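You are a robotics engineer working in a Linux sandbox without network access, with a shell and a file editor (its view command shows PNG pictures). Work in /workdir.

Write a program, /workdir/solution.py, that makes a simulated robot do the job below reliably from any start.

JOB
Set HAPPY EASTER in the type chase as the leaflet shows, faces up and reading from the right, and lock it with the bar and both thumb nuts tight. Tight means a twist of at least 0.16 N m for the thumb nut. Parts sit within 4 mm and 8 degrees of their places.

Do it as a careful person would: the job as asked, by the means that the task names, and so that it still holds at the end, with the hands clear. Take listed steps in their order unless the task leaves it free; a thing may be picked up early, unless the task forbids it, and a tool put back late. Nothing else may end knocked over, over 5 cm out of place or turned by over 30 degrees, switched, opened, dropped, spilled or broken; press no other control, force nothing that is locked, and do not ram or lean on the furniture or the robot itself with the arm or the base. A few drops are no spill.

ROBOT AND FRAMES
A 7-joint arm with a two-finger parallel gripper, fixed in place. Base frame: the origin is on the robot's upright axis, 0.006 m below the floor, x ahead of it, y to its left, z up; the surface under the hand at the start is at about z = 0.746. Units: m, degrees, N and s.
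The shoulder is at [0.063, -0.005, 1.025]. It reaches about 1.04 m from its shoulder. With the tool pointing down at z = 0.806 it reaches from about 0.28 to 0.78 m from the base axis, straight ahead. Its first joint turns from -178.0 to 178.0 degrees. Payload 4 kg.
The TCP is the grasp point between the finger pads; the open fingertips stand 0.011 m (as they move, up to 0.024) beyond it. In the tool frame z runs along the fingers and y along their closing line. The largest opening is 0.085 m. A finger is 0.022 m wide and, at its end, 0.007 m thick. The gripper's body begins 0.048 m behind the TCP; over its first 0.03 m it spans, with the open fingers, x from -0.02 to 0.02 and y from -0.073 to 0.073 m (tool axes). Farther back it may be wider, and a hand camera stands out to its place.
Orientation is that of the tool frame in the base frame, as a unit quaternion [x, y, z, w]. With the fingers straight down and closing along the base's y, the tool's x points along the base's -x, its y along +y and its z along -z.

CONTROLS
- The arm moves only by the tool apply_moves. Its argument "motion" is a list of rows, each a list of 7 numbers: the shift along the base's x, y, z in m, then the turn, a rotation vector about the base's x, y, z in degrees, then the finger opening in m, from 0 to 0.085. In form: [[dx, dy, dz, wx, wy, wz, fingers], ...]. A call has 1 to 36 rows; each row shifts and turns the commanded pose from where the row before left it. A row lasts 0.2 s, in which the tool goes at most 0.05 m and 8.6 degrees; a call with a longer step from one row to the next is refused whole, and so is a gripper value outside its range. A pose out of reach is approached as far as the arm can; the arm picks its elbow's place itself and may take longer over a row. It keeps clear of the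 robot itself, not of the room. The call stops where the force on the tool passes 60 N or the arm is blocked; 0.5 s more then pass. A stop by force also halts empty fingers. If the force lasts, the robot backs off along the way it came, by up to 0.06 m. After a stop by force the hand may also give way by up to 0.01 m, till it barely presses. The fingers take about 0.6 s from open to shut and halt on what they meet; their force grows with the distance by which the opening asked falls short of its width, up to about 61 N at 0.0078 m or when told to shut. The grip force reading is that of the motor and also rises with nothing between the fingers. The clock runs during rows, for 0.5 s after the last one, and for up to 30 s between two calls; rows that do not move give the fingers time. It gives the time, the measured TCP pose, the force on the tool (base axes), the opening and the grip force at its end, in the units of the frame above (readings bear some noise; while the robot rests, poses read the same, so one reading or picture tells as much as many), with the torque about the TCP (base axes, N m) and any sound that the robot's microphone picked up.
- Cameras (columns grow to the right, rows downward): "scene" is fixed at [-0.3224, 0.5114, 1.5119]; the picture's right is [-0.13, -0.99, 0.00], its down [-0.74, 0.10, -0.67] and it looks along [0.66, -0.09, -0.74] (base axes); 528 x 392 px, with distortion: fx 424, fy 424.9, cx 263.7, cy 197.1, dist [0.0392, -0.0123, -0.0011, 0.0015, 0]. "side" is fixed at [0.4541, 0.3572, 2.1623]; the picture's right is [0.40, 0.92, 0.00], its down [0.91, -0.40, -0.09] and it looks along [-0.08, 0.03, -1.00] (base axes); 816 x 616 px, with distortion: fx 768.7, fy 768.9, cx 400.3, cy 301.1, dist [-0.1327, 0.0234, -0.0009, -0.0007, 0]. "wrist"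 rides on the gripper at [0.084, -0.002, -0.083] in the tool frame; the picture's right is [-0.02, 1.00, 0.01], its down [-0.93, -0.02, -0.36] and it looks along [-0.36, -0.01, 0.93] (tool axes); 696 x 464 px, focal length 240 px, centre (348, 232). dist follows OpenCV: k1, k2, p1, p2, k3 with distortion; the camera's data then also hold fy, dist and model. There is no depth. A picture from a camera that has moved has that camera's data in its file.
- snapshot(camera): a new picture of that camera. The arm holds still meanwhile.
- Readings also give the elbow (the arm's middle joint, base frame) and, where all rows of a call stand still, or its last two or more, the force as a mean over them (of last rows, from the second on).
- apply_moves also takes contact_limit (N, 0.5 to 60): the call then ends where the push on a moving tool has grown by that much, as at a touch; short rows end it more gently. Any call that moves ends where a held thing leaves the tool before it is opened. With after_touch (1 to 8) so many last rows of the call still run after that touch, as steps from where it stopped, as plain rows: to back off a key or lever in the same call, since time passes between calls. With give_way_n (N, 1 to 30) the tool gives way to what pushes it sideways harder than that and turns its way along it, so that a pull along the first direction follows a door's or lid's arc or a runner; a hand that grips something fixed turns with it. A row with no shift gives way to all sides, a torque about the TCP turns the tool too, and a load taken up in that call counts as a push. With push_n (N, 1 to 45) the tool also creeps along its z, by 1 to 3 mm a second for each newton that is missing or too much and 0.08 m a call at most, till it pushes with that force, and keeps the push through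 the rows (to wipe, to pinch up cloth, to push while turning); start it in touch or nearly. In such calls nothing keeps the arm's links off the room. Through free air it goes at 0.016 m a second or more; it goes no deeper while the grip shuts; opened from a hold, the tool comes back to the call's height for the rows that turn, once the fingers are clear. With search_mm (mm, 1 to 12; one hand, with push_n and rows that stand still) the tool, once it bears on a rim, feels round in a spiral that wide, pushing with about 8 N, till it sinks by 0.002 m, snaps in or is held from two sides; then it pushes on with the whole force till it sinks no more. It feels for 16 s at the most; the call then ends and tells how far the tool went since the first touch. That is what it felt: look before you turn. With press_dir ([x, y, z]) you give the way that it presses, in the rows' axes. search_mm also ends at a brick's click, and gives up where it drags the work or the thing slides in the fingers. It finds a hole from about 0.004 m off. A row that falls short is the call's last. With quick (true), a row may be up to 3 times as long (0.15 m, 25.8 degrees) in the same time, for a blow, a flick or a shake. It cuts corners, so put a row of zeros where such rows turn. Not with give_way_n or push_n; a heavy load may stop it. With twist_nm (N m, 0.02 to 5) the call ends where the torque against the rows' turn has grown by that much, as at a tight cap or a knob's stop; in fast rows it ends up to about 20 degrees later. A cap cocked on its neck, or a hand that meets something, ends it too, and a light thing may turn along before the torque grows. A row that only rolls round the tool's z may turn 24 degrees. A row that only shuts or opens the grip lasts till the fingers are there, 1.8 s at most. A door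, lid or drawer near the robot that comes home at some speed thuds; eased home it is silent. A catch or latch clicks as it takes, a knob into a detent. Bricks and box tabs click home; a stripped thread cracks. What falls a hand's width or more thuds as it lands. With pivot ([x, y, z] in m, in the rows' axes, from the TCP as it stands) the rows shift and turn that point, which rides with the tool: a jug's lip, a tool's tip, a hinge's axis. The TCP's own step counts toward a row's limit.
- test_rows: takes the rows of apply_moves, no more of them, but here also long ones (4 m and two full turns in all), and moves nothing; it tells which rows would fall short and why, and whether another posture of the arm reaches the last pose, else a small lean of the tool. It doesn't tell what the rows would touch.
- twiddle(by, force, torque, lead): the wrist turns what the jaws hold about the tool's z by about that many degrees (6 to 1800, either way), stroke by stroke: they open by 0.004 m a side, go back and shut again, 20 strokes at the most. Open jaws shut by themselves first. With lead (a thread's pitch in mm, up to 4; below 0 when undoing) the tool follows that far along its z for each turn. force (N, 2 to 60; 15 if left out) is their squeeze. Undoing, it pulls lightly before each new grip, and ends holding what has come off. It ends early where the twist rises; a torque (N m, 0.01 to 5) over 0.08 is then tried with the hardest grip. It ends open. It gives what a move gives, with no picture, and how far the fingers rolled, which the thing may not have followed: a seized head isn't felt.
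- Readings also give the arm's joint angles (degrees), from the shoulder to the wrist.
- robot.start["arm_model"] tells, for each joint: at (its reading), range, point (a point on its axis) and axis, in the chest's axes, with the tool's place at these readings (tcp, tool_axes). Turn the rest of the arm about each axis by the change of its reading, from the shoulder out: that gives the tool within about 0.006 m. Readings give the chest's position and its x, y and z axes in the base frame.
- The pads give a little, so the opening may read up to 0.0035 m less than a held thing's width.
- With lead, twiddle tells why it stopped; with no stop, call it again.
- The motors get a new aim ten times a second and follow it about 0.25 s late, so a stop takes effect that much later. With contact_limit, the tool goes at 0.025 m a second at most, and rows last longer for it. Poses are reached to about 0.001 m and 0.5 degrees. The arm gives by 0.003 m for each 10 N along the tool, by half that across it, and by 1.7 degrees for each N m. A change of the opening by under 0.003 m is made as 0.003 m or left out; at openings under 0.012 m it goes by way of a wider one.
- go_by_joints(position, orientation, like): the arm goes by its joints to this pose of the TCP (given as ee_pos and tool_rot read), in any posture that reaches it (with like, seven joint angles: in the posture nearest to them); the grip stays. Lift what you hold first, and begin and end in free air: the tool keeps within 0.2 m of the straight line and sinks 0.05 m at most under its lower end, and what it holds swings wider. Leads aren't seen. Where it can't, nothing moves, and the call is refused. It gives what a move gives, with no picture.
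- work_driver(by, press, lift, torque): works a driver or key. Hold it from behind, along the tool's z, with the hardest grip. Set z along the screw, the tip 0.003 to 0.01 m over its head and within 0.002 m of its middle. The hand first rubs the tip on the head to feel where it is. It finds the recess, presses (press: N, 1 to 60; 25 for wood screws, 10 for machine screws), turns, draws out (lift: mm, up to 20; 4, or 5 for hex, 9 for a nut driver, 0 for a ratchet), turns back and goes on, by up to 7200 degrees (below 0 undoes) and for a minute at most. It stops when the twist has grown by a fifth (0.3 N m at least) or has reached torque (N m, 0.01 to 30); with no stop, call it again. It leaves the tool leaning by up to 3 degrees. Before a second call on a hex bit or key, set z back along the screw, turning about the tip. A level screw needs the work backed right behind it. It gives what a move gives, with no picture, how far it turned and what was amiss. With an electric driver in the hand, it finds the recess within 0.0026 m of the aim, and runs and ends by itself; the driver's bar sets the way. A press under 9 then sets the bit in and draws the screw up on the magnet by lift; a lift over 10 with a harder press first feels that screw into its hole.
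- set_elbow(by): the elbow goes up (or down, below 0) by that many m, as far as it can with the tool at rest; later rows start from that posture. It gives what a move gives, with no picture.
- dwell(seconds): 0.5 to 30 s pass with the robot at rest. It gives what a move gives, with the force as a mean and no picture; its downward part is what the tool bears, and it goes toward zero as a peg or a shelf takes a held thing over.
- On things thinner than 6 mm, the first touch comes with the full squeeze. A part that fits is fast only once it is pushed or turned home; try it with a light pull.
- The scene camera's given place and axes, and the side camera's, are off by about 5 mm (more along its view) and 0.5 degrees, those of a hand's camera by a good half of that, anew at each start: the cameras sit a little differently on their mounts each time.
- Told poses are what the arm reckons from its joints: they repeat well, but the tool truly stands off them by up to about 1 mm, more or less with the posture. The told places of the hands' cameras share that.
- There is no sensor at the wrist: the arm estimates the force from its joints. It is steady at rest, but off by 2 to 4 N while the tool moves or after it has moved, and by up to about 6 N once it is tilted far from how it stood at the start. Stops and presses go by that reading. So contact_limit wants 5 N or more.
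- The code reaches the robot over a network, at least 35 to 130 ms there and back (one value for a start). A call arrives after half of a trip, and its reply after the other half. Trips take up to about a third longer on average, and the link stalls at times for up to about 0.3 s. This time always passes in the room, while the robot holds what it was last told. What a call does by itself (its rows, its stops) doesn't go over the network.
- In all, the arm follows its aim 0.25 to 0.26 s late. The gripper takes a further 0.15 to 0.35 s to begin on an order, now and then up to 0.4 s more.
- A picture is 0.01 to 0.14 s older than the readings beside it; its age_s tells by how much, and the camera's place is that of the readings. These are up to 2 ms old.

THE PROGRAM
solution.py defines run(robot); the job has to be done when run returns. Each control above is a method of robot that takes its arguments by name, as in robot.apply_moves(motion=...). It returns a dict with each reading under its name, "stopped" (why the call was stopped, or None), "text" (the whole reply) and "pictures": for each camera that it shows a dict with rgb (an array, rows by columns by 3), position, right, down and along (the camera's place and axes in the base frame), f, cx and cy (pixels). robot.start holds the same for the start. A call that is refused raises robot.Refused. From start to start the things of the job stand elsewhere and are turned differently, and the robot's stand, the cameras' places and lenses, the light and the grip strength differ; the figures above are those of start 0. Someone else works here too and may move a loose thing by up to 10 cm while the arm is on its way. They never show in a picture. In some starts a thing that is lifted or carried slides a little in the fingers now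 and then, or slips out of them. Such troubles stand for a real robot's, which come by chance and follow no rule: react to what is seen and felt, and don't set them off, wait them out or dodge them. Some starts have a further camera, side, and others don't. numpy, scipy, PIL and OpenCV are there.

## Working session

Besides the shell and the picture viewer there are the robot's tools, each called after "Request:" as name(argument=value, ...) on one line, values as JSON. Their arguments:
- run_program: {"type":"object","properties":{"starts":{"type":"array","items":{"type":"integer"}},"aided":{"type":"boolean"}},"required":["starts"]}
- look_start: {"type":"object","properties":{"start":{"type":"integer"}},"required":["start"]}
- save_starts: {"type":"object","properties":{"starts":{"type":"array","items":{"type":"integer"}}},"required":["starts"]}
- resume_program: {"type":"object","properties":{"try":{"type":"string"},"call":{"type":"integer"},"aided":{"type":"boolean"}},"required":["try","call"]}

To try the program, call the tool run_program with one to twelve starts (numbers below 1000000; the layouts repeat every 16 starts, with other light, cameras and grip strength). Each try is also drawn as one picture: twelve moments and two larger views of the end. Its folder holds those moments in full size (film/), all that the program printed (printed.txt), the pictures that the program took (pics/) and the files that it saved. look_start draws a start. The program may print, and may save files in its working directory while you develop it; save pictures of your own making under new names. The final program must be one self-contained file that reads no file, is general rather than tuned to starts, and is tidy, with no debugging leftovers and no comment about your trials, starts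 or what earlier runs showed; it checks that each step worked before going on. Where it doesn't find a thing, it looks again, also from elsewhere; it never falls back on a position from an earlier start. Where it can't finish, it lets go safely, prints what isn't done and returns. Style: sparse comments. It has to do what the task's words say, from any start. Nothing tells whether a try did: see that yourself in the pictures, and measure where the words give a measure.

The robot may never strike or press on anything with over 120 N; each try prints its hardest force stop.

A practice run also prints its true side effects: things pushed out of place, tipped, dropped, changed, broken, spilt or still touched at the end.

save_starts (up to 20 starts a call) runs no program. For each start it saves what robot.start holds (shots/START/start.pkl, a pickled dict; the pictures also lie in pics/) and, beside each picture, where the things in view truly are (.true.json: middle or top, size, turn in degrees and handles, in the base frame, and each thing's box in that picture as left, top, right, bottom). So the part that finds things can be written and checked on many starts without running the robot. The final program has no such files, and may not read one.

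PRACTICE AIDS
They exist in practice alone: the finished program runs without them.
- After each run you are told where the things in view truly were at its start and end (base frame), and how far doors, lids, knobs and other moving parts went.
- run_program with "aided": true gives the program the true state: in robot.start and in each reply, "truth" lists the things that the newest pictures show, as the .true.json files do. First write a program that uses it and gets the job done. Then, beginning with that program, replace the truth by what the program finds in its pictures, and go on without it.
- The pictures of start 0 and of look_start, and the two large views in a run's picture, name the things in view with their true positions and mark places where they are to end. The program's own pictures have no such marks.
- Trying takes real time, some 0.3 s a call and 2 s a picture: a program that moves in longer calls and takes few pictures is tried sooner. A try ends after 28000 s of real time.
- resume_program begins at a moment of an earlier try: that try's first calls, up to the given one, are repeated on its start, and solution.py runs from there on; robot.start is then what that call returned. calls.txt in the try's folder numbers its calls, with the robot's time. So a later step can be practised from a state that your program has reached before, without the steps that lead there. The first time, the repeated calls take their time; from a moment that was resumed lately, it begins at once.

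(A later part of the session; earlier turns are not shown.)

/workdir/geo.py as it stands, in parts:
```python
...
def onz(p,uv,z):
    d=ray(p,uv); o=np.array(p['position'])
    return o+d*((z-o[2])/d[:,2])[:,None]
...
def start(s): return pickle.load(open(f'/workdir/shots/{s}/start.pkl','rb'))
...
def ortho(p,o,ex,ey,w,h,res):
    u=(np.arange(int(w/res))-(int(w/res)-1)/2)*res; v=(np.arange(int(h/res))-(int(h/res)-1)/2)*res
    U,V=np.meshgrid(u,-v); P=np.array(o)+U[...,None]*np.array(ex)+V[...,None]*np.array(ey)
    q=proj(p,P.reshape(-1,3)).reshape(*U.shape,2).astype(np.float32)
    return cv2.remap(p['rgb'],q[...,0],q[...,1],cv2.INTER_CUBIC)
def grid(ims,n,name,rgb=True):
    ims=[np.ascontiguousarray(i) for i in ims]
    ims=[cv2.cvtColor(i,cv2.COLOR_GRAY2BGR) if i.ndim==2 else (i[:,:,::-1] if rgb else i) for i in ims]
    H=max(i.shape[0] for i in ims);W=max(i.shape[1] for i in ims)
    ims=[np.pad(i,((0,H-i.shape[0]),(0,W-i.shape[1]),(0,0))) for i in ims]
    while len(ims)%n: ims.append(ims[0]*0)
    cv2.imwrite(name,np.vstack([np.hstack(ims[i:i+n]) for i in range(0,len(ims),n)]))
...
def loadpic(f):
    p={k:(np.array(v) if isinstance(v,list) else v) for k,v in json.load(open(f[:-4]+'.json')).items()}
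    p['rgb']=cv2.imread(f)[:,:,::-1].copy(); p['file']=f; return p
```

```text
truly, at the start (base frame, m): type chase middle [0.338, 0.438, 0.751], turned -150.0 degrees; daisy ornament block middle [0.132, 0.473, 0.746], turned -1.0 degrees; letter h block middle [0.59, 0.139, 0.749], turned 125.0 degrees; letter a block middle [0.302, 0.682, 0.749], turned 79.0 degrees; letter p block middle [0.162, 0.568, 0.758], turned -164.0 degrees; letter p block middle [0.646, 0.325, 0.75], turned 145.0 degrees; letter y block middle [0.202, 0.77, 0.749], turned -160.0 degrees; daisy ornament block middle [0.348, 0.17, 0.749], turned -2.0 degrees; letter e block middle [0.497, 0.396, 0.758], turned 164.0 degrees; letter a block middle [0.572, 0.419, 0.749], turned -170.0 degrees; letter s block middle [0.018, 0.698, 0.758], turned -13.0 degrees; letter t block middle [0.389, 0.35, 0.747], turned 126.0 degrees; letter e block middle [0.053, 0.482, 0.749], turned -81.0 degrees; letter r block middle [0.099, 0.706, 0.758], turned -43.0 degrees; egg ornament block middle [-0.052, 0.607, 0.749], turned -117.0 degrees; lock bar middle [0.542, 0.316, 0.752], turned 148.0 degrees
truly, at the end (base frame, m): type chase middle [0.338, 0.438, 0.751], turned -150.0 degrees; daisy ornament block middle [0.132, 0.473, 0.746], turned -1.0 degrees; letter h block middle [0.59, 0.139, 0.749], turned 125.0 degrees; letter a block middle [0.302, 0.682, 0.749], turned 79.0 degrees; letter p block middle [0.162, 0.568, 0.758], turned -164.0 degrees; letter p block middle [0.646, 0.325, 0.75], turned 145.0 degrees; letter y block middle [0.202, 0.77, 0.749], turned -160.0 degrees; daisy ornament block middle [0.348, 0.17, 0.749], turned -2.0 degrees; letter e block middle [0.497, 0.396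, 0.758], turned 164.0 degrees; letter a block middle [0.572, 0.419, 0.749], turned -170.0 degrees; letter s block middle [0.018, 0.698, 0.758], turned -13.0 degrees; letter t block middle [0.389, 0.35, 0.747], turned 126.0 degrees; letter e block middle [0.053, 0.482, 0.749], turned -81.0 degrees; letter r block middle [0.099, 0.706, 0.758], turned -43.0 degrees; egg ornament block middle [-0.052, 0.607, 0.749], turned -117.0 degrees; lock bar middle [0.542, 0.316, 0.752], turned 148.0 degrees
mat [0.32383915 0.45327504 0.74      ] [0.25810448 0.36835061 0.74      ] 59.797472007998124
go [0.3447 0.3344 1.08  ] [0.3449, 0.3343, 1.0798] None [50.0, 17.5, 1.0, 79.2, -0.4, 83.3, 131.0] 1.2 3 0.9
go [0.4443 0.1695 1.07  ] [0.4452, 0.1697, 1.0695] None [34.4, -2.6, 17.5, 111.5, -12.8, 45.4, 28.3] 5.7 20 2.7
0.5746572017669678
go [0.3731 0.2799 1.07  ] [0.3733, 0.2801, 1.0692] None [42.9, -2.9, 4.8, 111.9, -6.8, 43.7, 14.8] 7.7 7 0.8
0.3641238212585449
go [0.2612 0.3457 1.07  ] [0.2611, 0.3457, 1.0688] None [55.6, -5.7, -3.8, 114.4, -0.4, 43.4, 0.6] 9.8 7 0.8
0.3847160339355469
go [0.1488 0.4105 1.07  ] [0.1485, 0.4102, 1.0686] None [63.3, -2.5, -17.3, 111.4, 6.3, 43.5, -13.9] 11.8 7 0.8
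0.4856398105621338
go [0.0176 0.4179 1.07  ] [0.0173, 0.4175, 1.0687] None [72.1, -1.5, -30.1, 110.5, 13.1, 45.2, -28.2] 13.8 7 0.8
0.3992316722869873
go [0.062 0.56  1.07 ] [0.0618, 0.5603, 1.0693] None [75.7, 18.1, -24.8, 89.0, 22.4, 49.6, -30.7] 15.6 6 0.7
0.5213108062744141
go [0.2016 0.5211 1.07  ] [0.2015, 0.5209, 1.0697] None [59.2, 14.4, -22.5, 93.7, 14.7, 45.8, -18.5] 17.5 6 0.7
0.5414140224456787
go [0.3216 0.4494 1.07  ] [0.322, 0.4497, 1.0694] None [43.6, 11.3, -19.3, 97.1, 6.7, 44.1, -5.5] 19.3 6 0.7
0.40472412109375
go [0.4432 0.3805 1.07  ] [0.4438, 0.3797, 1.0691] None [30.5, 13.9, -15.2, 93.6, 1.0, 45.1, 5.8] 21.1 6 0.7
0.40200114250183105
go [0.546  0.2783 1.07  ] [0.546, 0.2776, 1.0687] None [16.9, 16.6, -11.7, 89.8, -4.5, 46.7, 16.8] 22.9 6 0.7
0.5088534355163574

start 15: the program ran to its end; ended at 23 s after 21 calls; force stops 0; side effects: none; picture: runs/004_start15/film.png
truly, at the start (base frame, m): type chase middle [0.361, 0.358, 0.746], turned -97.0 degrees; daisy ornament block middle [0.241, 0.612, 0.74], turned 69.0 degrees; letter h block middle [0.667, 0.05, 0.744], turned 83.0 degrees; letter a block middle [0.113, 0.394, 0.744], turned -41.0 degrees; letter p block middle [0.33, 0.583, 0.744], turned 116.0 degrees; letter p block middle [0.141, 0.456, 0.752], turned -89.0 degrees; letter y block middle [0.02, 0.424, 0.744], turned 72.0 degrees; daisy ornament block middle [0.422, 0.122, 0.744], turned -49.0 degrees; letter e block middle [0.261, 0.649, 0.744], turned -41.0 degrees; letter a block middle [0.481, 0.036, 0.744], turned 143.0 degrees; letter s block middle [0.114, 0.643, 0.752], turned -124.0 degrees; letter t block middle [0.49, 0.175, 0.752], turned 11.0 degrees; letter e block middle [0.519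, 0.094, 0.752], turned -6.0 degrees; letter r block middle [0.442, 0.084, 0.744], turned -93.0 degrees; egg ornament block middle [0.125, 0.605, 0.752], turned 32.0 degrees; lock bar middle [0.661, 0.271, 0.744], turned -167.0 degrees
truly, at the end (base frame, m): type chase middle [0.361, 0.358, 0.746], turned -97.0 degrees; daisy ornament block middle [0.241, 0.612, 0.74], turned 69.0 degrees; letter h block middle [0.667, 0.05, 0.744], turned 83.0 degrees; letter a block middle [0.113, 0.394, 0.744], turned -41.0 degrees; letter p block middle [0.33, 0.583, 0.744], turned 116.0 degrees; letter p block middle [0.141, 0.456, 0.752], turned -89.0 degrees; letter y block middle [0.02, 0.424, 0.744], turned 72.0 degrees; daisy ornament block middle [0.422, 0.122, 0.744], turned -49.0 degrees; letter e block middle [0.261, 0.649, 0.744], turned -41.0 degrees; letter a block middle [0.481, 0.036, 0.744], turned 143.0 degrees; letter s block middle [0.114, 0.643, 0.752], turned -124.0 degrees; letter t block middle [0.49, 0.175, 0.752], turned 11.0 degrees; letter e block middle [0.519, 0.094, 0.752], turned -6.0 degrees; letter r block middle [0.442, 0.084, 0.744], turned -93.0 degrees; egg ornament block middle [0.125, 0.605, 0.752], turned 32.0 degrees; lock bar middle [0.661, 0.271, 0.744], turned -167.0 degrees
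mat [0.45925634 0.27836497 0.74      ] [0.40796751 0.42918518 0.74      ] 34.88454169010386
go [0.147  0.4354 1.08  ] [0.1467, 0.4357, 1.0805] None [76.2, 18.3, -3.4, 78.0, 1.1, 83.7, 100.4] 1.2 3 0.5
go [0.1975 0.3968 1.07  ] [0.1971, 0.397, 1.07] None [76.1, -2.1, -1.6, 111.0, 13.4, 45.6, -28.5] 5.5 18 1.6
0.5806221961975098
go [0.3134 0.3349 1.07  ] [0.3129, 0.3344, 1.0701] None [65.3, -3.3, 8.4, 112.2, 8.2, 43.6, -15.7] 7.5 7 0.8
0.3869011402130127
go [0.3881 0.2288 1.07  ] [0.3875, 0.2291, 1.07] None [55.9, -6.9, 18.7, 115.0, 4.4, 43.6, -4.3] 9.6 7 0.8
0.38475775718688965
go [0.4619 0.122  1.07  ] [0.4614, 0.1223, 1.0699] None [46.9, -4.3, 31.9, 112.5, -3.4, 43.8, 11.6] 11.6 7 0.8
0.5518662929534912
go [ 0.4799 -0.0082  1.07  ] [0.48, -0.0082, 1.0702] None [37.1, -4.5, 43.4, 112.1, -9.1, 45.2, 25.2] 13.6 7 0.8
0.3991425037384033
go [0.618  0.0477 1.07  ] [0.6175, 0.0482, 1.07] None [33.9, 19.1, 46.0, 90.8, -31.4, 53.1, 38.5] 15.3 6 0.7
0.4212820529937744
go [0.5678 0.1837 1.07  ] [0.5673, 0.1837, 1.0705] None [52.0, 15.1, 44.6, 95.0, -23.7, 48.5, 26.6] 17.1 6 0.7
0.5530245304107666
go [0.4866 0.2974 1.07  ] [0.4862, 0.2977, 1.0705] None [69.7, 11.6, 42.7, 98.5, -14.4, 45.5, 13.0] 19.0 6 0.7
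0.3832845687866211
go [0.4079 0.413  1.07  ] [0.4075, 0.4129, 1.0702] None [80.5, 14.2, 36.7, 94.9, -9.9, 45.8, 2.3] 20.8 6 0.7
0.3589437007904053
go [0.2977 0.5071 1.07  ] [0.2975, 0.5071, 1.0702] None [94.1, 17.3, 34.3, 90.6, -6.5, 47.3, -7.5] 22.6 6 0.7
0.5051419734954834

start 10: the program ran to its end; ended at 24 s after 21 calls; force stops 0; side effects: none; picture: runs/004_start10/film.png
truly, at the start (base frame, m): type chase middle [0.434, -0.034, 0.745], turned 9.0 degrees; daisy ornament block middle [0.637, 0.262, 0.743], turned 162.0 degrees; letter h block middle [0.523, 0.192, 0.751], turned -11.0 degrees; letter a block middle [0.506, -0.297, 0.751], turned 131.0 degrees; letter p block middle [0.31, 0.157, 0.743], turned -36.0 degrees; letter p block middle [0.381, -0.173, 0.751], turned 23.0 degrees; letter y block middle [0.5, -0.186, 0.751], turned 135.0 degrees; daisy ornament block middle [0.403, 0.359, 0.751], turned 53.0 degrees; letter e block middle [0.439, -0.253, 0.751], turned -51.0 degrees; letter a block middle [0.292, -0.178, 0.743], turned 82.0 degrees; letter s block middle [0.464, 0.123, 0.743], turned -18.0 degrees; letter t block middle [0.432, -0.327, 0.751], turned 66.0 degrees; letter e block middle [0.328, 0.323, 0.743], turned -76.0 degrees; letter r block middle [0.381, 0.144, 0.751], turned 129.0 degrees; egg ornament block middle [0.618, 0.354, 0.743], turned -161.0 degrees; lock bar middle [0.584, -0.226, 0.738], turned 80.0 degrees
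truly, at the end (base frame, m): type chase middle [0.434, -0.034, 0.745], turned 9.0 degrees; daisy ornament block middle [0.637, 0.262, 0.743], turned 162.0 degrees; letter h block middle [0.523, 0.192, 0.751], turned -11.0 degrees; letter a block middle [0.506, -0.297, 0.751], turned 131.0 degrees; letter p block middle [0.31, 0.157, 0.743], turned -36.0 degrees; letter p block middle [0.381, -0.173, 0.751], turned 23.0 degrees; letter y block middle [0.5, -0.186, 0.751], turned 135.0 degrees; daisy ornament block middle [0.403, 0.359, 0.751], turned 53.0 degrees; letter e block middle [0.439, -0.253, 0.751], turned -51.0 degrees; letter a block middle [0.292, -0.178, 0.743], turned 82.0 degrees; letter s block middle [0.464, 0.123, 0.743], turned -18.0 degrees; letter t block middle [0.432, -0.327, 0.751], turned 66.0 degrees; letter e block middle [0.328, 0.323, 0.743], turned -76.0 degrees; letter r block middle [0.381, 0.144, 0.751], turned 129.0 degrees; egg ornament block middle [0.618, 0.354, 0.743], turned -161.0 degrees; lock bar middle [0.584, -0.226, 0.738], turned 80.0 degrees
mat [ 0.47325037 -0.04940967  0.74      ] [0.44438481 0.01997121 0.74      ] -6.818119259069787
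go [0.4958 0.3059 1.08  ] [0.4956, 0.3066, 1.0805] None [28.9, 31.9, -12.4, 57.5, 6.6, 91.1, 140.6] 1.4 4 0.6
go [0.4267 0.2048 1.07  ] [0.4266, 0.2048, 1.0694] None [35.8, -2.3, -0.4, 111.3, 13.8, 45.2, -29.0] 6.8 23 2.1
0.6040506362915039
go [0.472  0.0814 1.07  ] [0.472, 0.081, 1.07] None [25.6, -3.3, 10.5, 112.2, 8.3, 43.7, -15.7] 8.9 7 0.7
0.3726623058319092
go [ 0.4572 -0.0475  1.07  ] [0.457, -0.0472, 1.0696] None [16.7, -6.9, 21.2, 115.0, 4.7, 43.6, -4.6] 10.9 7 0.7
0.37482643127441406
go [ 0.4412 -0.1763  1.07  ] [0.4408, -0.1762, 1.0695] None [8.4, -4.8, 34.7, 112.9, -2.4, 43.2, 10.7] 13.0 7 0.7
0.5068788528442383
go [ 0.3681 -0.2855  1.07  ] [0.3678, -0.2851, 1.0694] None [-0.1, -4.9, 47.2, 112.3, -7.7, 44.9, 23.7] 15.1 7 0.8
0.37450623512268066
go [ 0.5083 -0.3356  1.07  ] [0.5084, -0.3348, 1.0694] None [-7.8, 19.1, 46.1, 91.2, -32.0, 52.7, 39.1] 16.9 6 0.7
0.39266061782836914
go [ 0.5613 -0.2007  1.07  ] [0.5615, -0.1999, 1.0699] None [11.2, 15.4, 45.7, 95.0, -23.8, 48.6, 26.6] 18.8 6 0.7
0.5697071552276611
go [ 0.5763 -0.0617  1.07  ] [0.5761, -0.0608, 1.0699] None [29.1, 11.9, 44.2, 98.6, -15.2, 45.6, 13.7] 20.6 6 0.7
0.4304940700531006
go [0.5945 0.0769 1.07  ] [0.5949, 0.0771, 1.0699] None [40.3, 14.6, 38.7, 94.8, -10.8, 46.1, 2.8] 22.5 6 0.7
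0.41867566108703613
go [0.5748 0.2204 1.07  ] [0.5746, 0.2205, 1.0691] None [54.0, 17.6, 36.6, 90.9, -7.9, 47.2, -6.2] 24.4 6 0.7
0.5634880065917969
```

```bash
cd /workdir; ls runs; cat runs/*start7/printed.txt
```

```text
002_start0
004_start0
004_start10
004_start11
004_start14
004_start15
004_start2
004_start4
004_start5
004_start6
004_start7
004_start8
004_start9
mat [0.50945031 0.10305011 0.74      ] [0.39228238 0.13679018 0.74      ] 12.913595088748869
go [0.5534 0.0096 1.08  ] [0.5535, 0.0099, 1.08] None [-30.7, 39.3, -68.4, 66.1, 36.2, 95.8, 152.0] 1.6 5 0.7
go [ 0.4464 -0.1647  1.07  ] [0.447, -0.1649, 1.0711] None [-69.4, -1.5, -37.5, 109.8, -15.6, 46.3, 31.3] 7.2 25 2.4
0.6633710861206055
go [ 0.4783 -0.0372  1.07  ] [0.4785, -0.0374, 1.0707] None [-58.3, -2.5, -46.5, 110.4, -11.4, 44.6, 19.7] 9.4 7 0.9
0.44646191596984863
go [0.4499 0.0894 1.07  ] [0.4503, 0.0896, 1.0714] None [-34.1, -6.6, -40.9, 113.0, -9.5, 44.6, 10.1] 12.5 7 1.3
0.7354903221130371
go [0.4203 0.2158 1.07  ] [0.4206, 0.2159, 1.0713] None [-26.0, -3.1, -56.5, 110.3, 1.5, 43.6, -8.3] 14.7 7 0.9
0.6606872081756592
go [0.336  0.3166 1.07  ] [0.3367, 0.3164, 1.0712] None [-17.6, -2.3, -69.8, 109.4, 9.2, 45.0, -23.2] 16.9 7 0.9
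0.569411039352417
go [0.4701 0.3813 1.07  ] [0.4709, 0.3818, 1.0704] None [9.1, 25.5, -56.7, 88.1, 41.2, 56.7, -44.6] 19.1 6 0.9
0.6908543109893799
go [0.5372 0.2528 1.07  ] [0.5373, 0.2524, 1.0708] None [-11.6, 22.1, -58.3, 92.5, 35.3, 52.0, -34.7] 21.1 6 0.8
0.47418689727783203
go [0.5668 0.1162 1.07  ] [0.5669, 0.116, 1.0709] None [-32.7, 19.2, -60.5, 96.0, 28.5, 48.5, -23.6] 23.1 6 0.8
0.46450257301330566
go [ 0.5996 -0.0197  1.07  ] [0.6004, -0.0201, 1.071] None [-45.9, 22.4, -58.6, 92.3, 26.7, 49.0, -14.9] 25.0 6 0.8
0.6196489334106445
go [ 0.5953 -0.1645  1.07  ] [0.5957, -0.1644, 1.0712] None [-59.7, 25.7, -57.7, 88.3, 25.1, 50.1, -6.6] 27.0 6 0.8
0.4244272708892822
```

```bash
cd /workdir
python3 -c "
from geo import *
grid([loadpic(f)['rgb'] for s in (7,8,0) for f in np.array(sorted(glob.glob(f'runs/004_start{s}/pics/*wrist.png')))[[3,9]]],2,'v/a.jpg')
"
```

```text
(no output)
```

View /workdir/v/a.jpg

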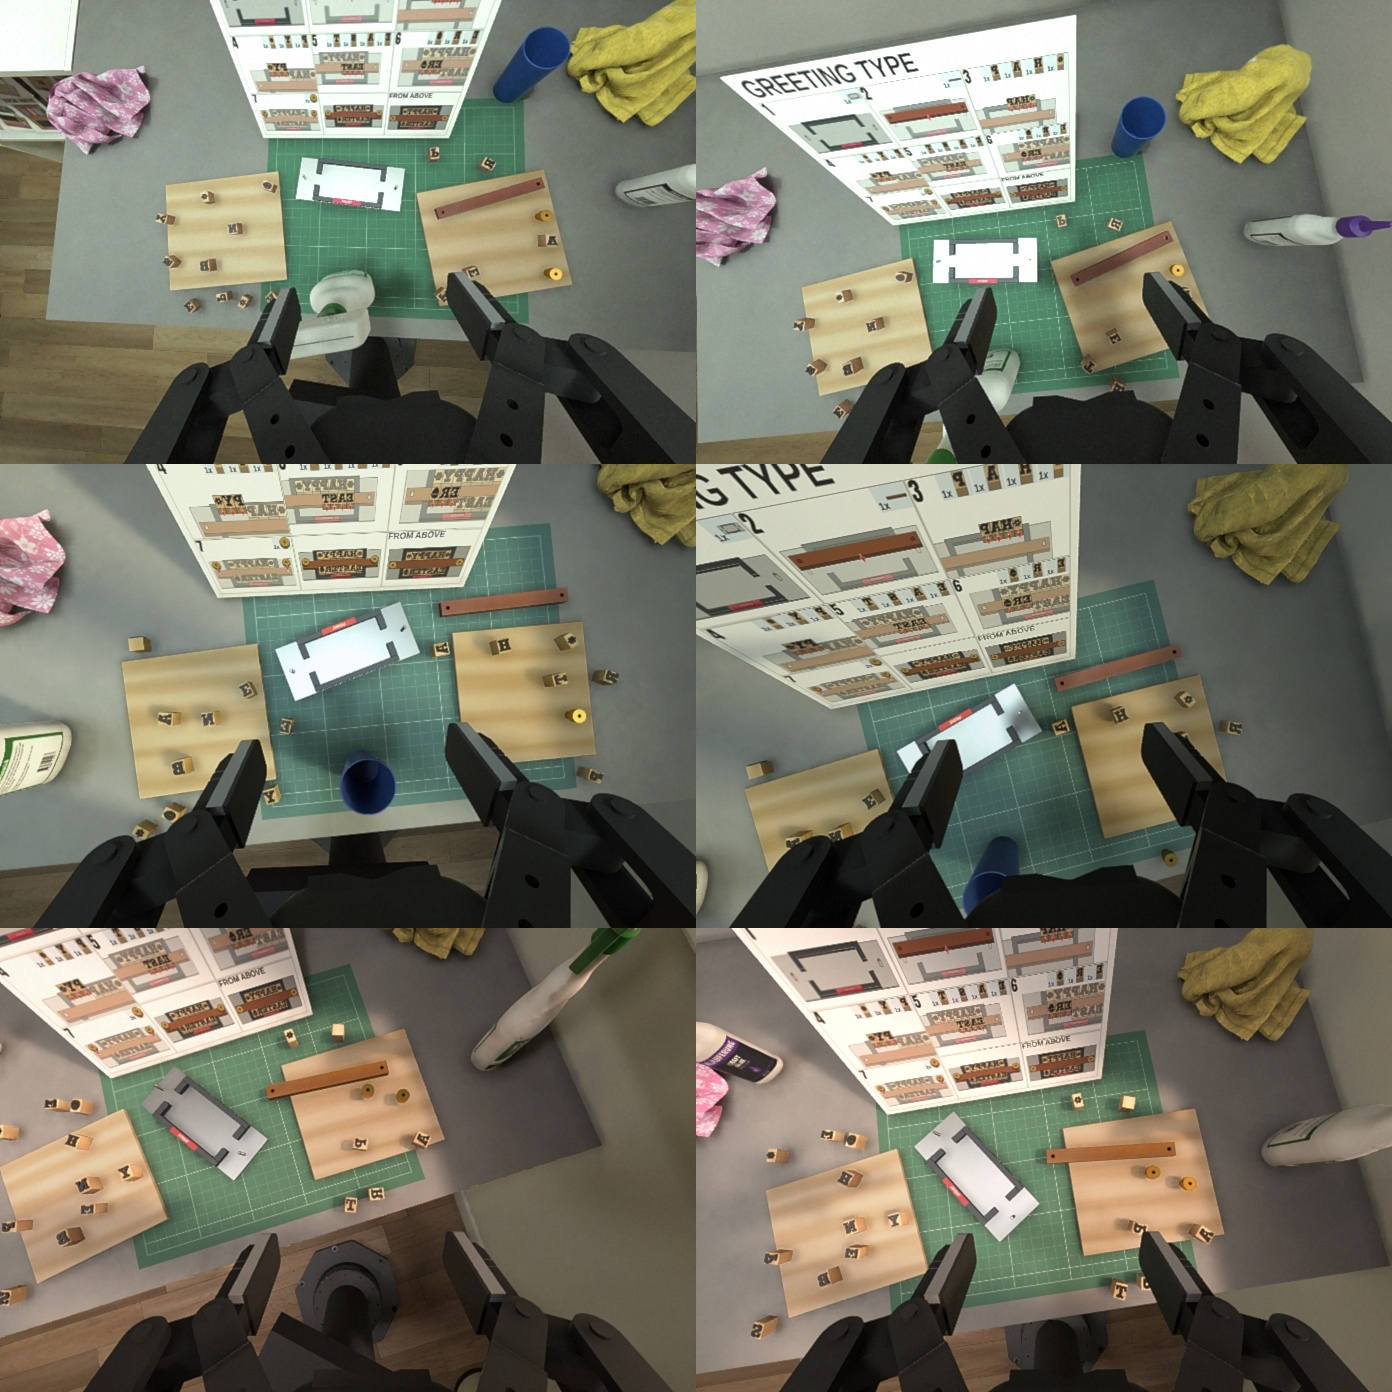

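```bash
cd /workdir; cat > src/10_core.py <<'E'
"""Set HAPPY EASTER in the type chase and lock it with the bar and both thumb nuts."""
import itertools

import cv2
import numpy as np
from scipy import ndimage
from scipy.spatial.transform import Rotation

MM = 0.001
X, Y, Z = np.eye(3)


# ---------------------------------------------------------------- poses

def unit(v):
    return v / (np.linalg.norm(v, axis=-1, keepdims=True) + 1e-12)


def wrap(angle):
    return (angle + 180) % 360 - 180


def bearing(v):
    return np.degrees(np.arctan2(v[..., 1], v[..., 0]))


def angle_between(a, b):
    return np.degrees(np.arccos(np.clip(np.sum(unit(a) * unit(b), -1), -1, 1)))


def shift(*v):
    T = np.eye(4)
    T[:3, 3] = np.hstack(v)
    return T


def turn(axis, degrees=1.0):
    T = np.eye(4)
    T[:3, :3] = cv2.Rodrigues(np.radians(np.asarray(axis, float) * degrees))[0]
    return T


def inverse(T):
    out = np.eye(4)
    out[:3, :3] = T[:3, :3].T
    out[:3, 3] = -T[:3, 3] @ T[:3, :3]
    return out


def apply(T, points):
    return np.asarray(points) @ T[:3, :3].T + T[:3, 3]


def rotation_vector(a, b):
    """The turn from pose a to pose b, about the base's axes, in degrees."""
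    return Rotation.from_matrix(b[:3, :3] @ a[:3, :3].T).as_rotvec(degrees=True)


def nudged(T, step):
    """T shifted by step[:3] (mm) and turned in place by step[3:] (degrees), in base axes."""
    out = turn(step[3:]) @ T
    out[:3, 3] = T[:3, 3] + np.asarray(step[:3]) * MM
    return out


def distance(a, b):
    return np.linalg.norm(a[:3, 3] - b[:3, 3])


def corners(box):
    return np.array(list(itertools.product(*np.transpose(box))))


def span(x, y, z):
    """A box as its lowest and highest corner, from three ranges in mm."""
    return np.sort(np.transpose([x, y, z]), axis=0) * MM
E
cat > dev/fitchase.py <<'E'
import sys; sys.path.insert(0,'/workdir')
exec(open('/workdir/src/10_core.py').read())
from geo import *
from scipy.optimize import least_squares
L=[r['pictures']['wrist'] for r in pickle.load(open('runs/002_start0/log.pkl','rb'))]
a=-102;ex=turn(Z,a)[:3,0];ey=turn(Z,a)[:3,1]
ims=[]
for i,z in ((9,.7645),(10,.7645),(11,.7645)):
    im=ortho(L[i],[.435,.503,z],ex,ey,.26,.11,.0002)
    for k in range(-13,14): cv2.line(im,(650+k*50,0),(650+k*50,12),(255,255,0),1)
    ims.append(im)
grid(ims,1,'v/a.jpg')
E
python3 dev/fitchase.py
```

```text
(no output)
```

View /workdir/v/a.jpg

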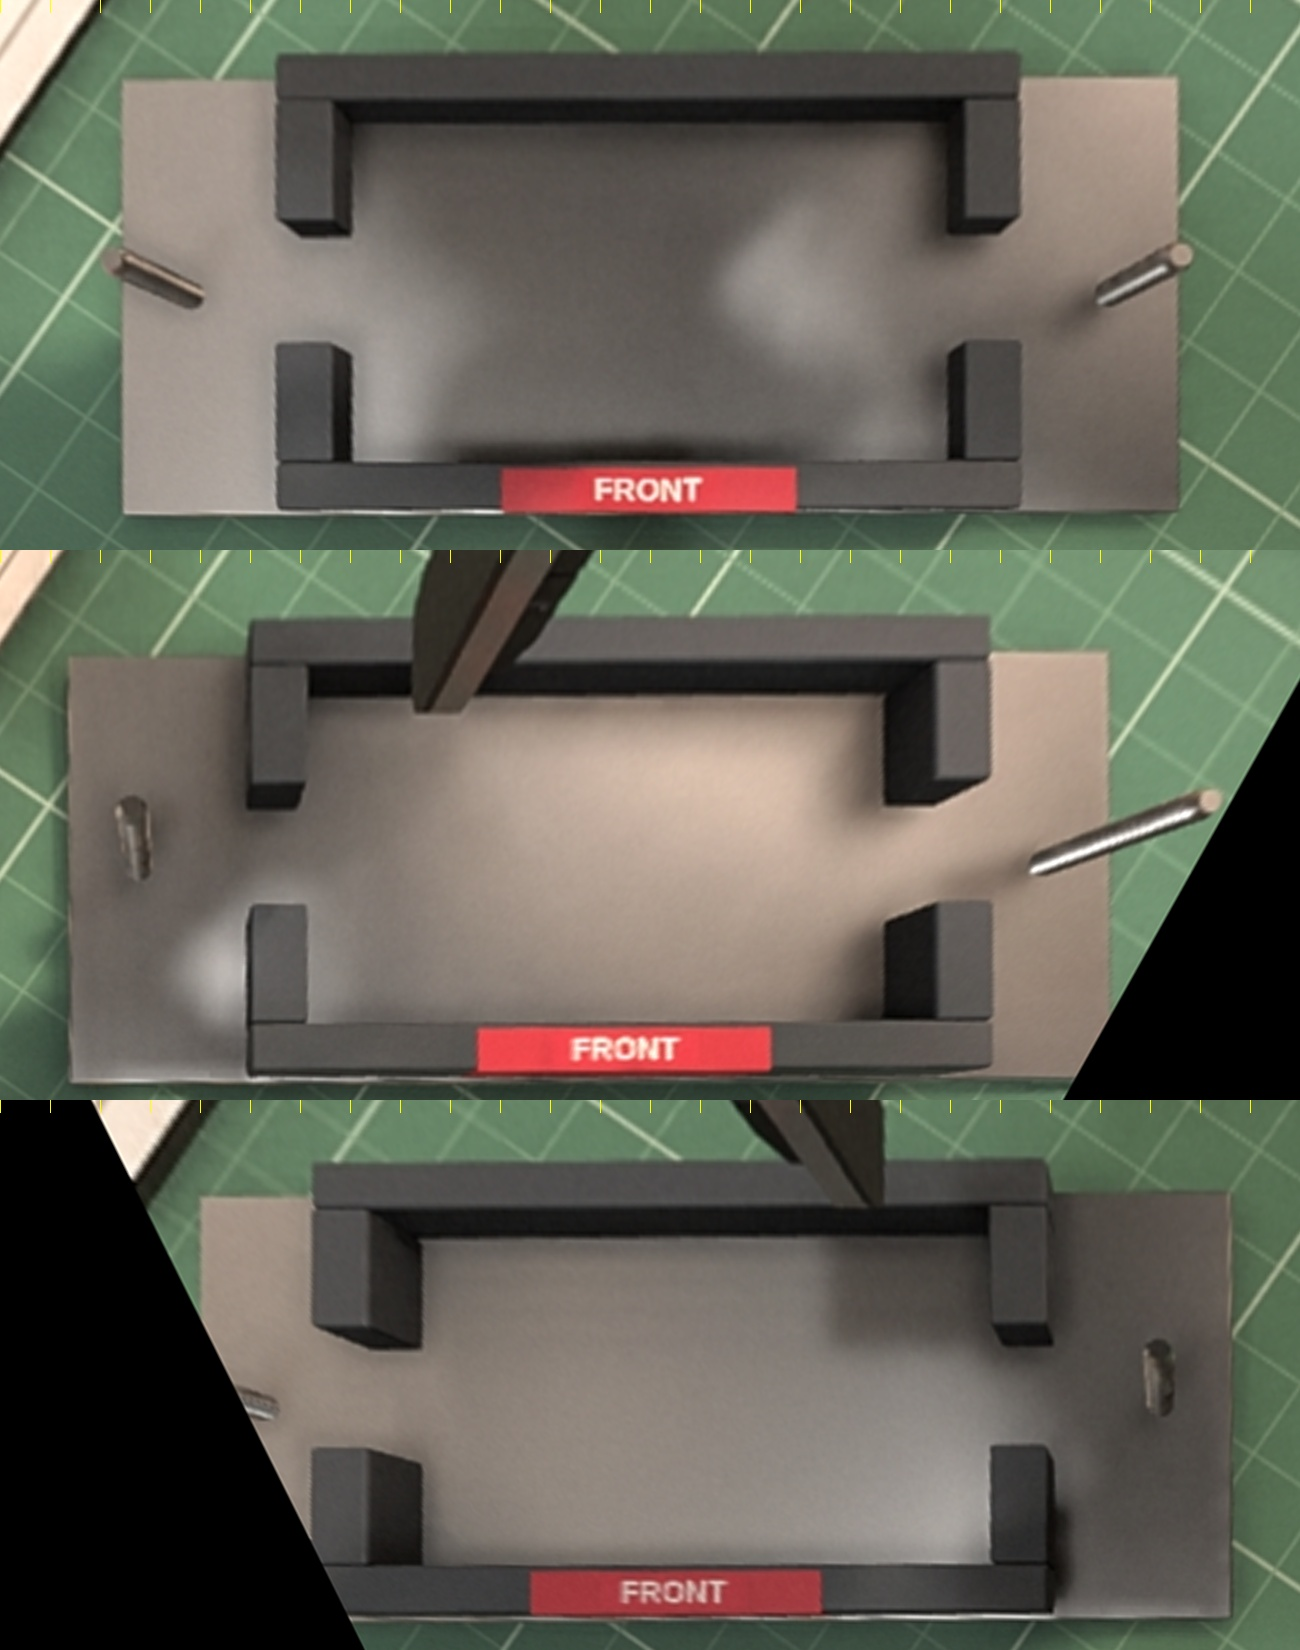

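```bash
cd /workdir; cat > src/20_view.py <<'E'


# ---------------------------------------------------------------- the hand and its camera

OPEN = 0.085
PAD = 11 * MM


def fingertip(opening):
    """How far the fingertips stand beyond the TCP."""
    return np.sqrt(0.0572 ** 2 - (opening / 2 - 0.006) ** 2) - 0.0332


def hand_boxes(opening):
    """Pads, knuckles, links, palm, wrist and camera, in the tool frame."""
    half, tip = opening / 2 / MM, fingertip(opening) / MM
    boxes = []
    for side in (1, -1):
        boxes += [span((-11, 11), (side * half, side * (half + 7.5)), (tip - 19, tip)),
                  span((-11, 11), (side * half, side * (half + 16)), (tip - 38, tip - 19)),
                  span((-20, 20), (side * half, side * (half + 31)), (tip - 62, tip - 37))]
    reach = 62 + half / 4
    return boxes + [span((-20, 20), (-reach, reach), (-100, tip - 60)),
                    span((-39, 39), (-43, 43), (-150, -62)),
                    span((-48, 48), (-48, 48), (-330, -130)),
                    span((40, 92), (-48, 48), (-215, -135)),
                    span((40, 112), (-28, 28), (-125, -74))]


class View:
    """A picture with the pose of its camera (x right, y down, z along)."""

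    def __init__(self, picture, hand=None, opening=OPEN, correction=np.eye(4)):
        self.rgb = np.ascontiguousarray(picture["rgb"], np.uint8)
        self.f, self.centre = picture["f"], np.array([picture["cx"], picture["cy"]]) - 0.5
        self.told = shift(picture["position"])
        axes = np.transpose([picture["right"], picture["down"], picture["along"]])
        self.told[:3, :3] = Rotation.from_matrix(axes).as_matrix()
        self.hand, self.opening = hand, opening
        self.correct(correction)

    def correct(self, correction):
        self.pose = self.told @ correction
        self.eye = self.pose[:3, 3]
        self.free = np.ones(self.rgb.shape[:2], np.uint8)
        if self.hand is not None:
            margin = 9 if np.allclose(correction, np.eye(4)) else 2
            for box in hand_boxes(self.opening)[:8]:
                self.blank(self.free, apply(self.hand, np.maximum(corners(box), [-1, -1, -0.085])), margin)

    def blank(self, mask, points, margin):
        """Clear the outline of some points in a mask of the picture."""
        if np.min((points - self.eye) @ self.pose[:3, 2]) > 0.005:
            hull = cv2.convexHull(np.round(self.project(points)).astype(np.int32))
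            cv2.fillConvexPoly(mask, hull, 0)
            cv2.polylines(mask, [hull], True, 0, 2 * margin)

    def project(self, points, pose=None):
        pose = self.pose if pose is None else pose
        local = (points - pose[:3, 3]) @ pose[:3, :3]
        return local[..., :2] / np.maximum(local[..., 2:], 1e-4) * self.f + self.centre

    def rays(self, pixels):
        flat = (np.asarray(pixels, float) - self.centre) / self.f
        return flat @ self.pose[:3, :2].T + self.pose[:3, 2]

    def at_height(self, pixels, z):
        rays = self.rays(pixels)
        return self.eye + rays * ((z - self.eye[2]) / np.minimum(rays[..., 2], -1e-3))[..., None]

    def sees(self, points):
        return pick(self.free, self.project(points)) > 0

    def rectified(self, image, plane, size, step):
        """The image on a grid about a plane's origin: columns along its x, rows along its y."""
        local = inverse(self.pose) @ plane @ shift(-(np.array(size) - 1) / 2 * step, 0)
        lens = np.array([[self.f, 0, self.centre[0]], [0, self.f, self.centre[1]], [0, 0, 1]])
        warp = lens @ local[:3, [0, 1, 3]] * [step, step, 1]
        return cv2.warpPerspective(image, warp, tuple(size), flags=cv2.INTER_LINEAR | cv2.WARP_INVERSE_MAP)


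def pick(image, pixels):
    """The image's nearest values, and zero outside it."""
    u, v = np.moveaxis(np.round(np.clip(pixels, -1, 1e4)).astype(int), -1, 0)
    inside = (u >= 0) & (v >= 0) & (u < image.shape[1]) & (v < image.shape[0])
    values = image[v * inside, u * inside]
    return values * (inside if image.ndim == 2 else inside[..., None])


def tones(rgb):
    """Brightness, red against green, and yellow against blue."""
    return cv2.transform(rgb.astype(np.float32), np.array([[.35, .45, .2], [1.2, -1.2, 0], [.4, .4, -.8]]))
E
cat > src/30_fit.py <<'E'


# ---------------------------------------------------------------- fitting shapes to edges

class Prism:
    """Closed outlines (mm, the inside on their left) drawn out between two heights."""

    def __init__(self, loops, low, high, dark=False, step=2.0):
        self.low, self.high, self.dark = low * MM, high * MM, dark
        rim, along, posts, before, after = [], [], [], [], []
        for loop in loops:
            loop = np.array(loop, float)
            sides = np.roll(loop, -1, 0) - loop
            for corner, side, last in zip(loop, sides, np.roll(sides, 1, 0)):
                count = int(np.linalg.norm(side) / step + 0.3)
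                rim += [corner + side * (i + 0.75) / (count + 0.5) for i in range(count)]
                along += [unit(side)] * count
                for z in np.arange(low + 2, high - 1.9, step):
                    posts.append([*corner, z])
                    before.append(unit(last))
                    after.append(unit(side))
        self.rim, self.along = np.array(rim) * MM, np.array(along)
        self.posts = np.reshape(posts, (-1, 3)) * MM
        self.before, self.after = np.reshape(before, (-1, 2)), np.reshape(after, (-1, 2))
        self.origin = np.min(loops[0], axis=0) - 1
        self.plan = np.zeros(np.int32(np.ptp(loops[0], axis=0) * 5 + 10)[::-1], np.uint8)
        cv2.fillPoly(self.plan, [np.int32(np.round((loop - self.origin) * 5)) for loop in loops], 1)

    def contains(self, points):
        inside = (points[..., 2] > self.low) & (points[..., 2] < self.high)
        inside[inside] = pick(self.plan, (points[inside][:, :2] / MM - self.origin) * 5) > 0
        return inside

    def edges(self, eye):
        """Points on the edges that face an eye, their directions, and which way the open air lies."""
        def outward(along):
            return np.c_[along[:, 1], -along[:, 0], np.zeros(len(along))]

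        count = len(self.rim)
        flat, side, up = np.c_[self.along, np.zeros(count)], outward(self.along), np.tile(Z, (count, 1))
        points = np.vstack([np.c_[self.rim, [self.high] * count], np.c_[self.rim, [self.low] * count], self.posts])
        along = np.vstack([flat, flat, np.tile(Z, (len(self.posts), 1))])
        first, second = np.vstack([side, side, outward(self.before)]), np.vstack([up, -up, outward(self.after)])
        sight = unit(eye - points)
        a, b = np.sum(first * sight, 1), np.sum(second * sight, 1)
        keep = a * b < 0
        if not self.dark and self.high - self.low > 5 * MM:
            keep |= (np.minimum(a, b) > 0.15) & (np.sum(first * second, 1) < 0.5)
        return points[keep], along[keep], unit(first + second)[keep]


def cuboid(x, y, z, **options):
    (x0, x1), (y0, y1) = sorted(x), sorted(y)
    return Prism([[(x0, y0), (x1, y0), (x1, y1), (x0, y1)]], *z, **options)


def circle(radius, x=0.0, count=24):
    angles = np.arange(count) * 2 * np.pi / count
    return np.c_[x + radius * np.cos(angles), radius * np.sin(angles)]


SIGHT_STEPS = np.array([0.3, 1, 2, 3, 4.5, 6, 8, 11, 14, 18, 23, 29, 36, 45]) * MM


def visible_edges(shape, eye):
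    found = [prism.edges(eye) for prism in shape]
    points, along, air = (np.vstack(column) for column in zip(*found))
    dark = np.concatenate([[prism.dark] * len(edges[0]) for prism, edges in zip(shape, found)]) > 0
    lines = (points + air * 0.4 * MM)[:, None] + unit(eye - points)[:, None] * SIGHT_STEPS[:, None]
    lines[..., 2] += np.where(air[:, 2:] < 0, 0.3 * MM, 0)
    clear = ~np.any([prism.contains(lines).any(1) for prism in shape], 0)
    return points[clear], along[clear], air[clear], dark[clear]


def nearest_edges(image, pixels, normals, dark, reach):
    """Offset along each normal to the best edge within reach, and that edge's strength."""
    steps = np.arange(-reach - 1.5, reach + 1.6, 0.5)
    sideways = normals[:, ::-1] * [1, -1]
    profile = 0
    for side in (-1.2, 0, 1.2):
        grid = (pixels + side * sideways)[:, None] + normals[:, None] * steps[:, None]
        profile += cv2.remap(image, grid.astype(np.float32), None, cv2.INTER_LINEAR, borderMode=cv2.BORDER_REPLICATE)
    slope = (profile[:, 3:] - profile[:, :-3]) / 4.5
    steps = (steps[3:] + steps[:-3]) / 2
    strength = np.linalg.norm(slope, axis=2) * np.where(dark[:, None] & (slope[..., 0] < 0), 0.05, 1)
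    left, middle, right = strength[:, :-2], strength[:, 1:-1], strength[:, 2:]
    peak = (middle >= left) & (middle > right)
    best = np.argmax(peak * np.sqrt(middle) * np.exp(-(steps[1:-1] / reach) ** 2), 1)
    left, middle, right, peak = (a[np.arange(len(best)), best] for a in (left, middle, right, peak))
    fraction = np.clip((right - left) / np.maximum(4 * middle - 2 * left - 2 * right, 1e-6), -1, 1)
    return steps[best + 1] + 0.5 * fraction, middle * peak


def fit_edges(shape, views, place, spread, reaches, masks=None):
    """Fit parameters of known spread so that a shape lies on the pictures' edges.

    place(parameters, view) gives the shape's (scaled) pose and the camera's pose.
    Returns the parameters, the share of edge points that found an edge, and their number.
    """
    spread = np.array(spread, float)
    state, free = np.zeros(len(spread)), np.flatnonzero(spread)
    images = [tones(view.rgb) for view in views]
    masks = masks or [view.free for view in views]
    share, count = 0.0, 0

    def pixels_of(points, state, view):
        pose, camera = place(state, view)
        return view.project(apply(pose, points), camera)

    for reach in reaches:
        rows, offsets, strengths = [], [], []
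        for view, image, mask in zip(views, images, masks):
            pose, camera = place(state, view)
            points, along, air, dark = visible_edges(shape, apply(np.linalg.inv(pose), camera[:3, 3]))
            pixels = pixels_of(points, state, view)
            seen = pick(mask[4:-4, 4:-4], pixels - 4) > 0
            if seen.sum() < 6:
                continue
            points, along, air, dark, pixels = (a[seen] for a in (points, along, air, dark, pixels))
            normals = unit(pixels_of(points + along * MM, state, view) - pixels)[:, ::-1] * [1, -1]
            normals[np.sum(normals * (pixels_of(points + air * MM, state, view) - pixels), 1) < 0] *= -1
            offset, strength = nearest_edges(image, pixels, normals, dark, reach)
            moved = [pixels_of(points, state + 0.01 * step, view) - pixels for step in np.diag(spread)[free]]
            rows.append(np.sum(np.array(moved) * normals, 2).T * 100)
            offsets.append(offset)
            strengths.append(strength)
        if not rows:
            return state, 0.0, 0
        rows, offsets, strengths = np.vstack(rows), np.concatenate(offsets), np.concatenate(strengths)
        step = np.zeros(len(free))
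        for width in (reach, reach / 2, reach / 4, reach / 4):
            weight = strengths ** 2 / (strengths ** 2 + 16) / (1 + ((offsets - rows @ step) / width) ** 2) ** 2
            weighted = rows.T * weight / max(1, reach / 2) ** 2
            step = np.linalg.solve(weighted @ rows + np.eye(len(free)), weighted @ offsets - state[free] / spread[free])
        state[free] += step * spread[free]
        hit = (np.abs(offsets - rows @ step) < 0.8) & (strengths > 2.5)
        share, count = hit.mean(), hit.sum()
    return state, share, count


def scaled(scale):
    return np.diag(np.r_[np.ones(3) * scale, 1])
E
cat > dev/util.py <<'E'
import sys,glob,os,time,json,pickle; sys.path.insert(0,'/workdir')
for _f in sorted(glob.glob('/workdir/src/*.py')): exec(compile(open(_f).read(),_f,'exec'))
import geo
from geo import grid,zoom,loadpic,truth,start
np.set_printoptions(precision=4,suppress=True,linewidth=170)
def mount_of(s):
    st=start(s); H=shift(st['ee_pos']); H[:3,:3]=Rotation.from_quat(st['tool_rot']).as_matrix()
    return inverse(H)@View(st['pictures']['wrist']).told
def views_of(run,s):
    M=mount_of(s); out=[]
    for f in sorted(glob.glob(f'/workdir/runs/{run}_start{s}/pics/*wrist.png'))[1:]:
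        p=loadpic(f); out.append(View(p,View(p).told@inverse(M)))
    return out
def true_pose(t):
    return shift(t['centre'][:2],t['foot_top_z'][0])@turn(Z,t['yaw'])
def draw(view,items,k=1,im=None):
    im=cv2.resize(view.rgb,None,fx=k,fy=k,interpolation=cv2.INTER_CUBIC) if im is None else im
    for shape,pose in items:
        P,_,_,dark=visible_edges(shape,apply(np.linalg.inv(pose),view.eye))
        for q,d in zip(view.project(apply(pose,P)),dark):
            if abs(q).max()<2000: cv2.circle(im,tuple(np.int32(((q+.5)*k-.5)*16)),12,(0,255,255) if d else (255,0,255),-1,cv2.LINE_AA,4)
    return im
E
cat > solution.py <<'E'
import numpy as np, pickle, time, cv2
from scipy.spatial.transform import Rotation as Rot

def hand(psi, tilt=0.):
    return Rot.from_euler('z', psi, degrees=True) * Rot.from_euler('x', 180, degrees=True) * Rot.from_euler('y', tilt, degrees=True)

def run(robot):
    st = robot.start
    e = np.array(st['ee_pos'])
    az = np.degrees(np.arctan2(e[1], e[0] - 0.06))
    j7 = st['joint angles'][6]
    psi = 180 + 360 * round((az + j7 - 180) / 360)
    cur = [np.array([*e, psi, 0])]
    log=[]
    def go(*q,w=0.085):
        q = np.array(q, float); d = q - cur[0]
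        n = int(max(np.linalg.norm(d[:3]) / 0.045, np.hypot(d[3], d[4]) / 8.3)) + 1
        P = [cur[0] + d * i / n for i in range(n + 1)]
        rows = [[*(b[:3] - a[:3]), *(hand(*b[3:]) * hand(*a[3:]).inv()).as_rotvec(degrees=True), w] for a, b in zip(P, P[1:])] + [[0] * 6 + [w]] * 3
        for i in range(0, len(rows), 36):
            r = robot.apply_moves(motion=rows[i:i + 36])
        if r['stopped']: print(r['stopped'])
        cur[0] = q
        r.pop('truth',0)
        return r
    def look(target, psi, tilt, h, back=0.0):
        eye=np.array(target)+[back*np.cos(np.radians(psi)),back*np.sin(np.radians(psi)),h]
        p=eye-hand(psi,tilt).apply([0.082,0,-0.085])
        r=go(*p,psi,tilt); robot.snapshot(camera='wrist'); log.append((r,cur[0]))
    T=st['truth']; c=T[0]['centre']
    for psi,tilt,h,b in ((-150,0,.14,.05),(-110,20,.17,.03),(-60,-15,.13,.1),(-45,0,.14,.04),(0,35,.2,-.05),(0,0,.25,.05),(45,0,.14,.04),(90,-15,.13,.1),(135,25,.17,.0),(135,0,.14,.07)):
        look(c,psi,tilt,h,b)
    for w in (0.06,0.04,0.024,0.0,0.085):
        r=go(*cur[0],w=w);r=go(*cur[0],w=w);robot.snapshot(camera='wrist'); log.append((r,cur[0]))
    B=sorted([t['centre'] for t in T if 'block' in t['name']]+[[0.43,0.29,0.756],[0.5,0.235,0.756],[0.504,-0.317,0.751],[0.42,-0.35,0.756]],key=lambda c:-np.arctan2(c[1],c[0]))
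    for b in B:
        look(b,20,0,.125,0.0)
        look(b,-5,0,.125,0.01)
        look(b,-5,0,.125,0.07)
    pickle.dump(log,open('log.pkl','wb'))
E
python3 -c "
from dev.util import *
ims=[]
for s,i,w in ((7,2,.085),(8,2,.085)):
    v=views_of('004',s)[i]; im=v.rgb.copy(); im[v.free==0]=im[v.free==0]//2+np.uint8([100,0,0]); ims.append(im)
V=views_of('002',0)
for i,w in ((12,.03),(13,0)):
    v=V[i];v.opening=w;v.correct(shift(0,0,1e-5)); im=v.rgb.copy(); im[v.free==0]=im[v.free==0]//2+np.uint8([100,0,0]); ims.append(im)
grid([i[230:] for i in ims],2,'v/a.jpg')
"
```

```text
(no output)
```

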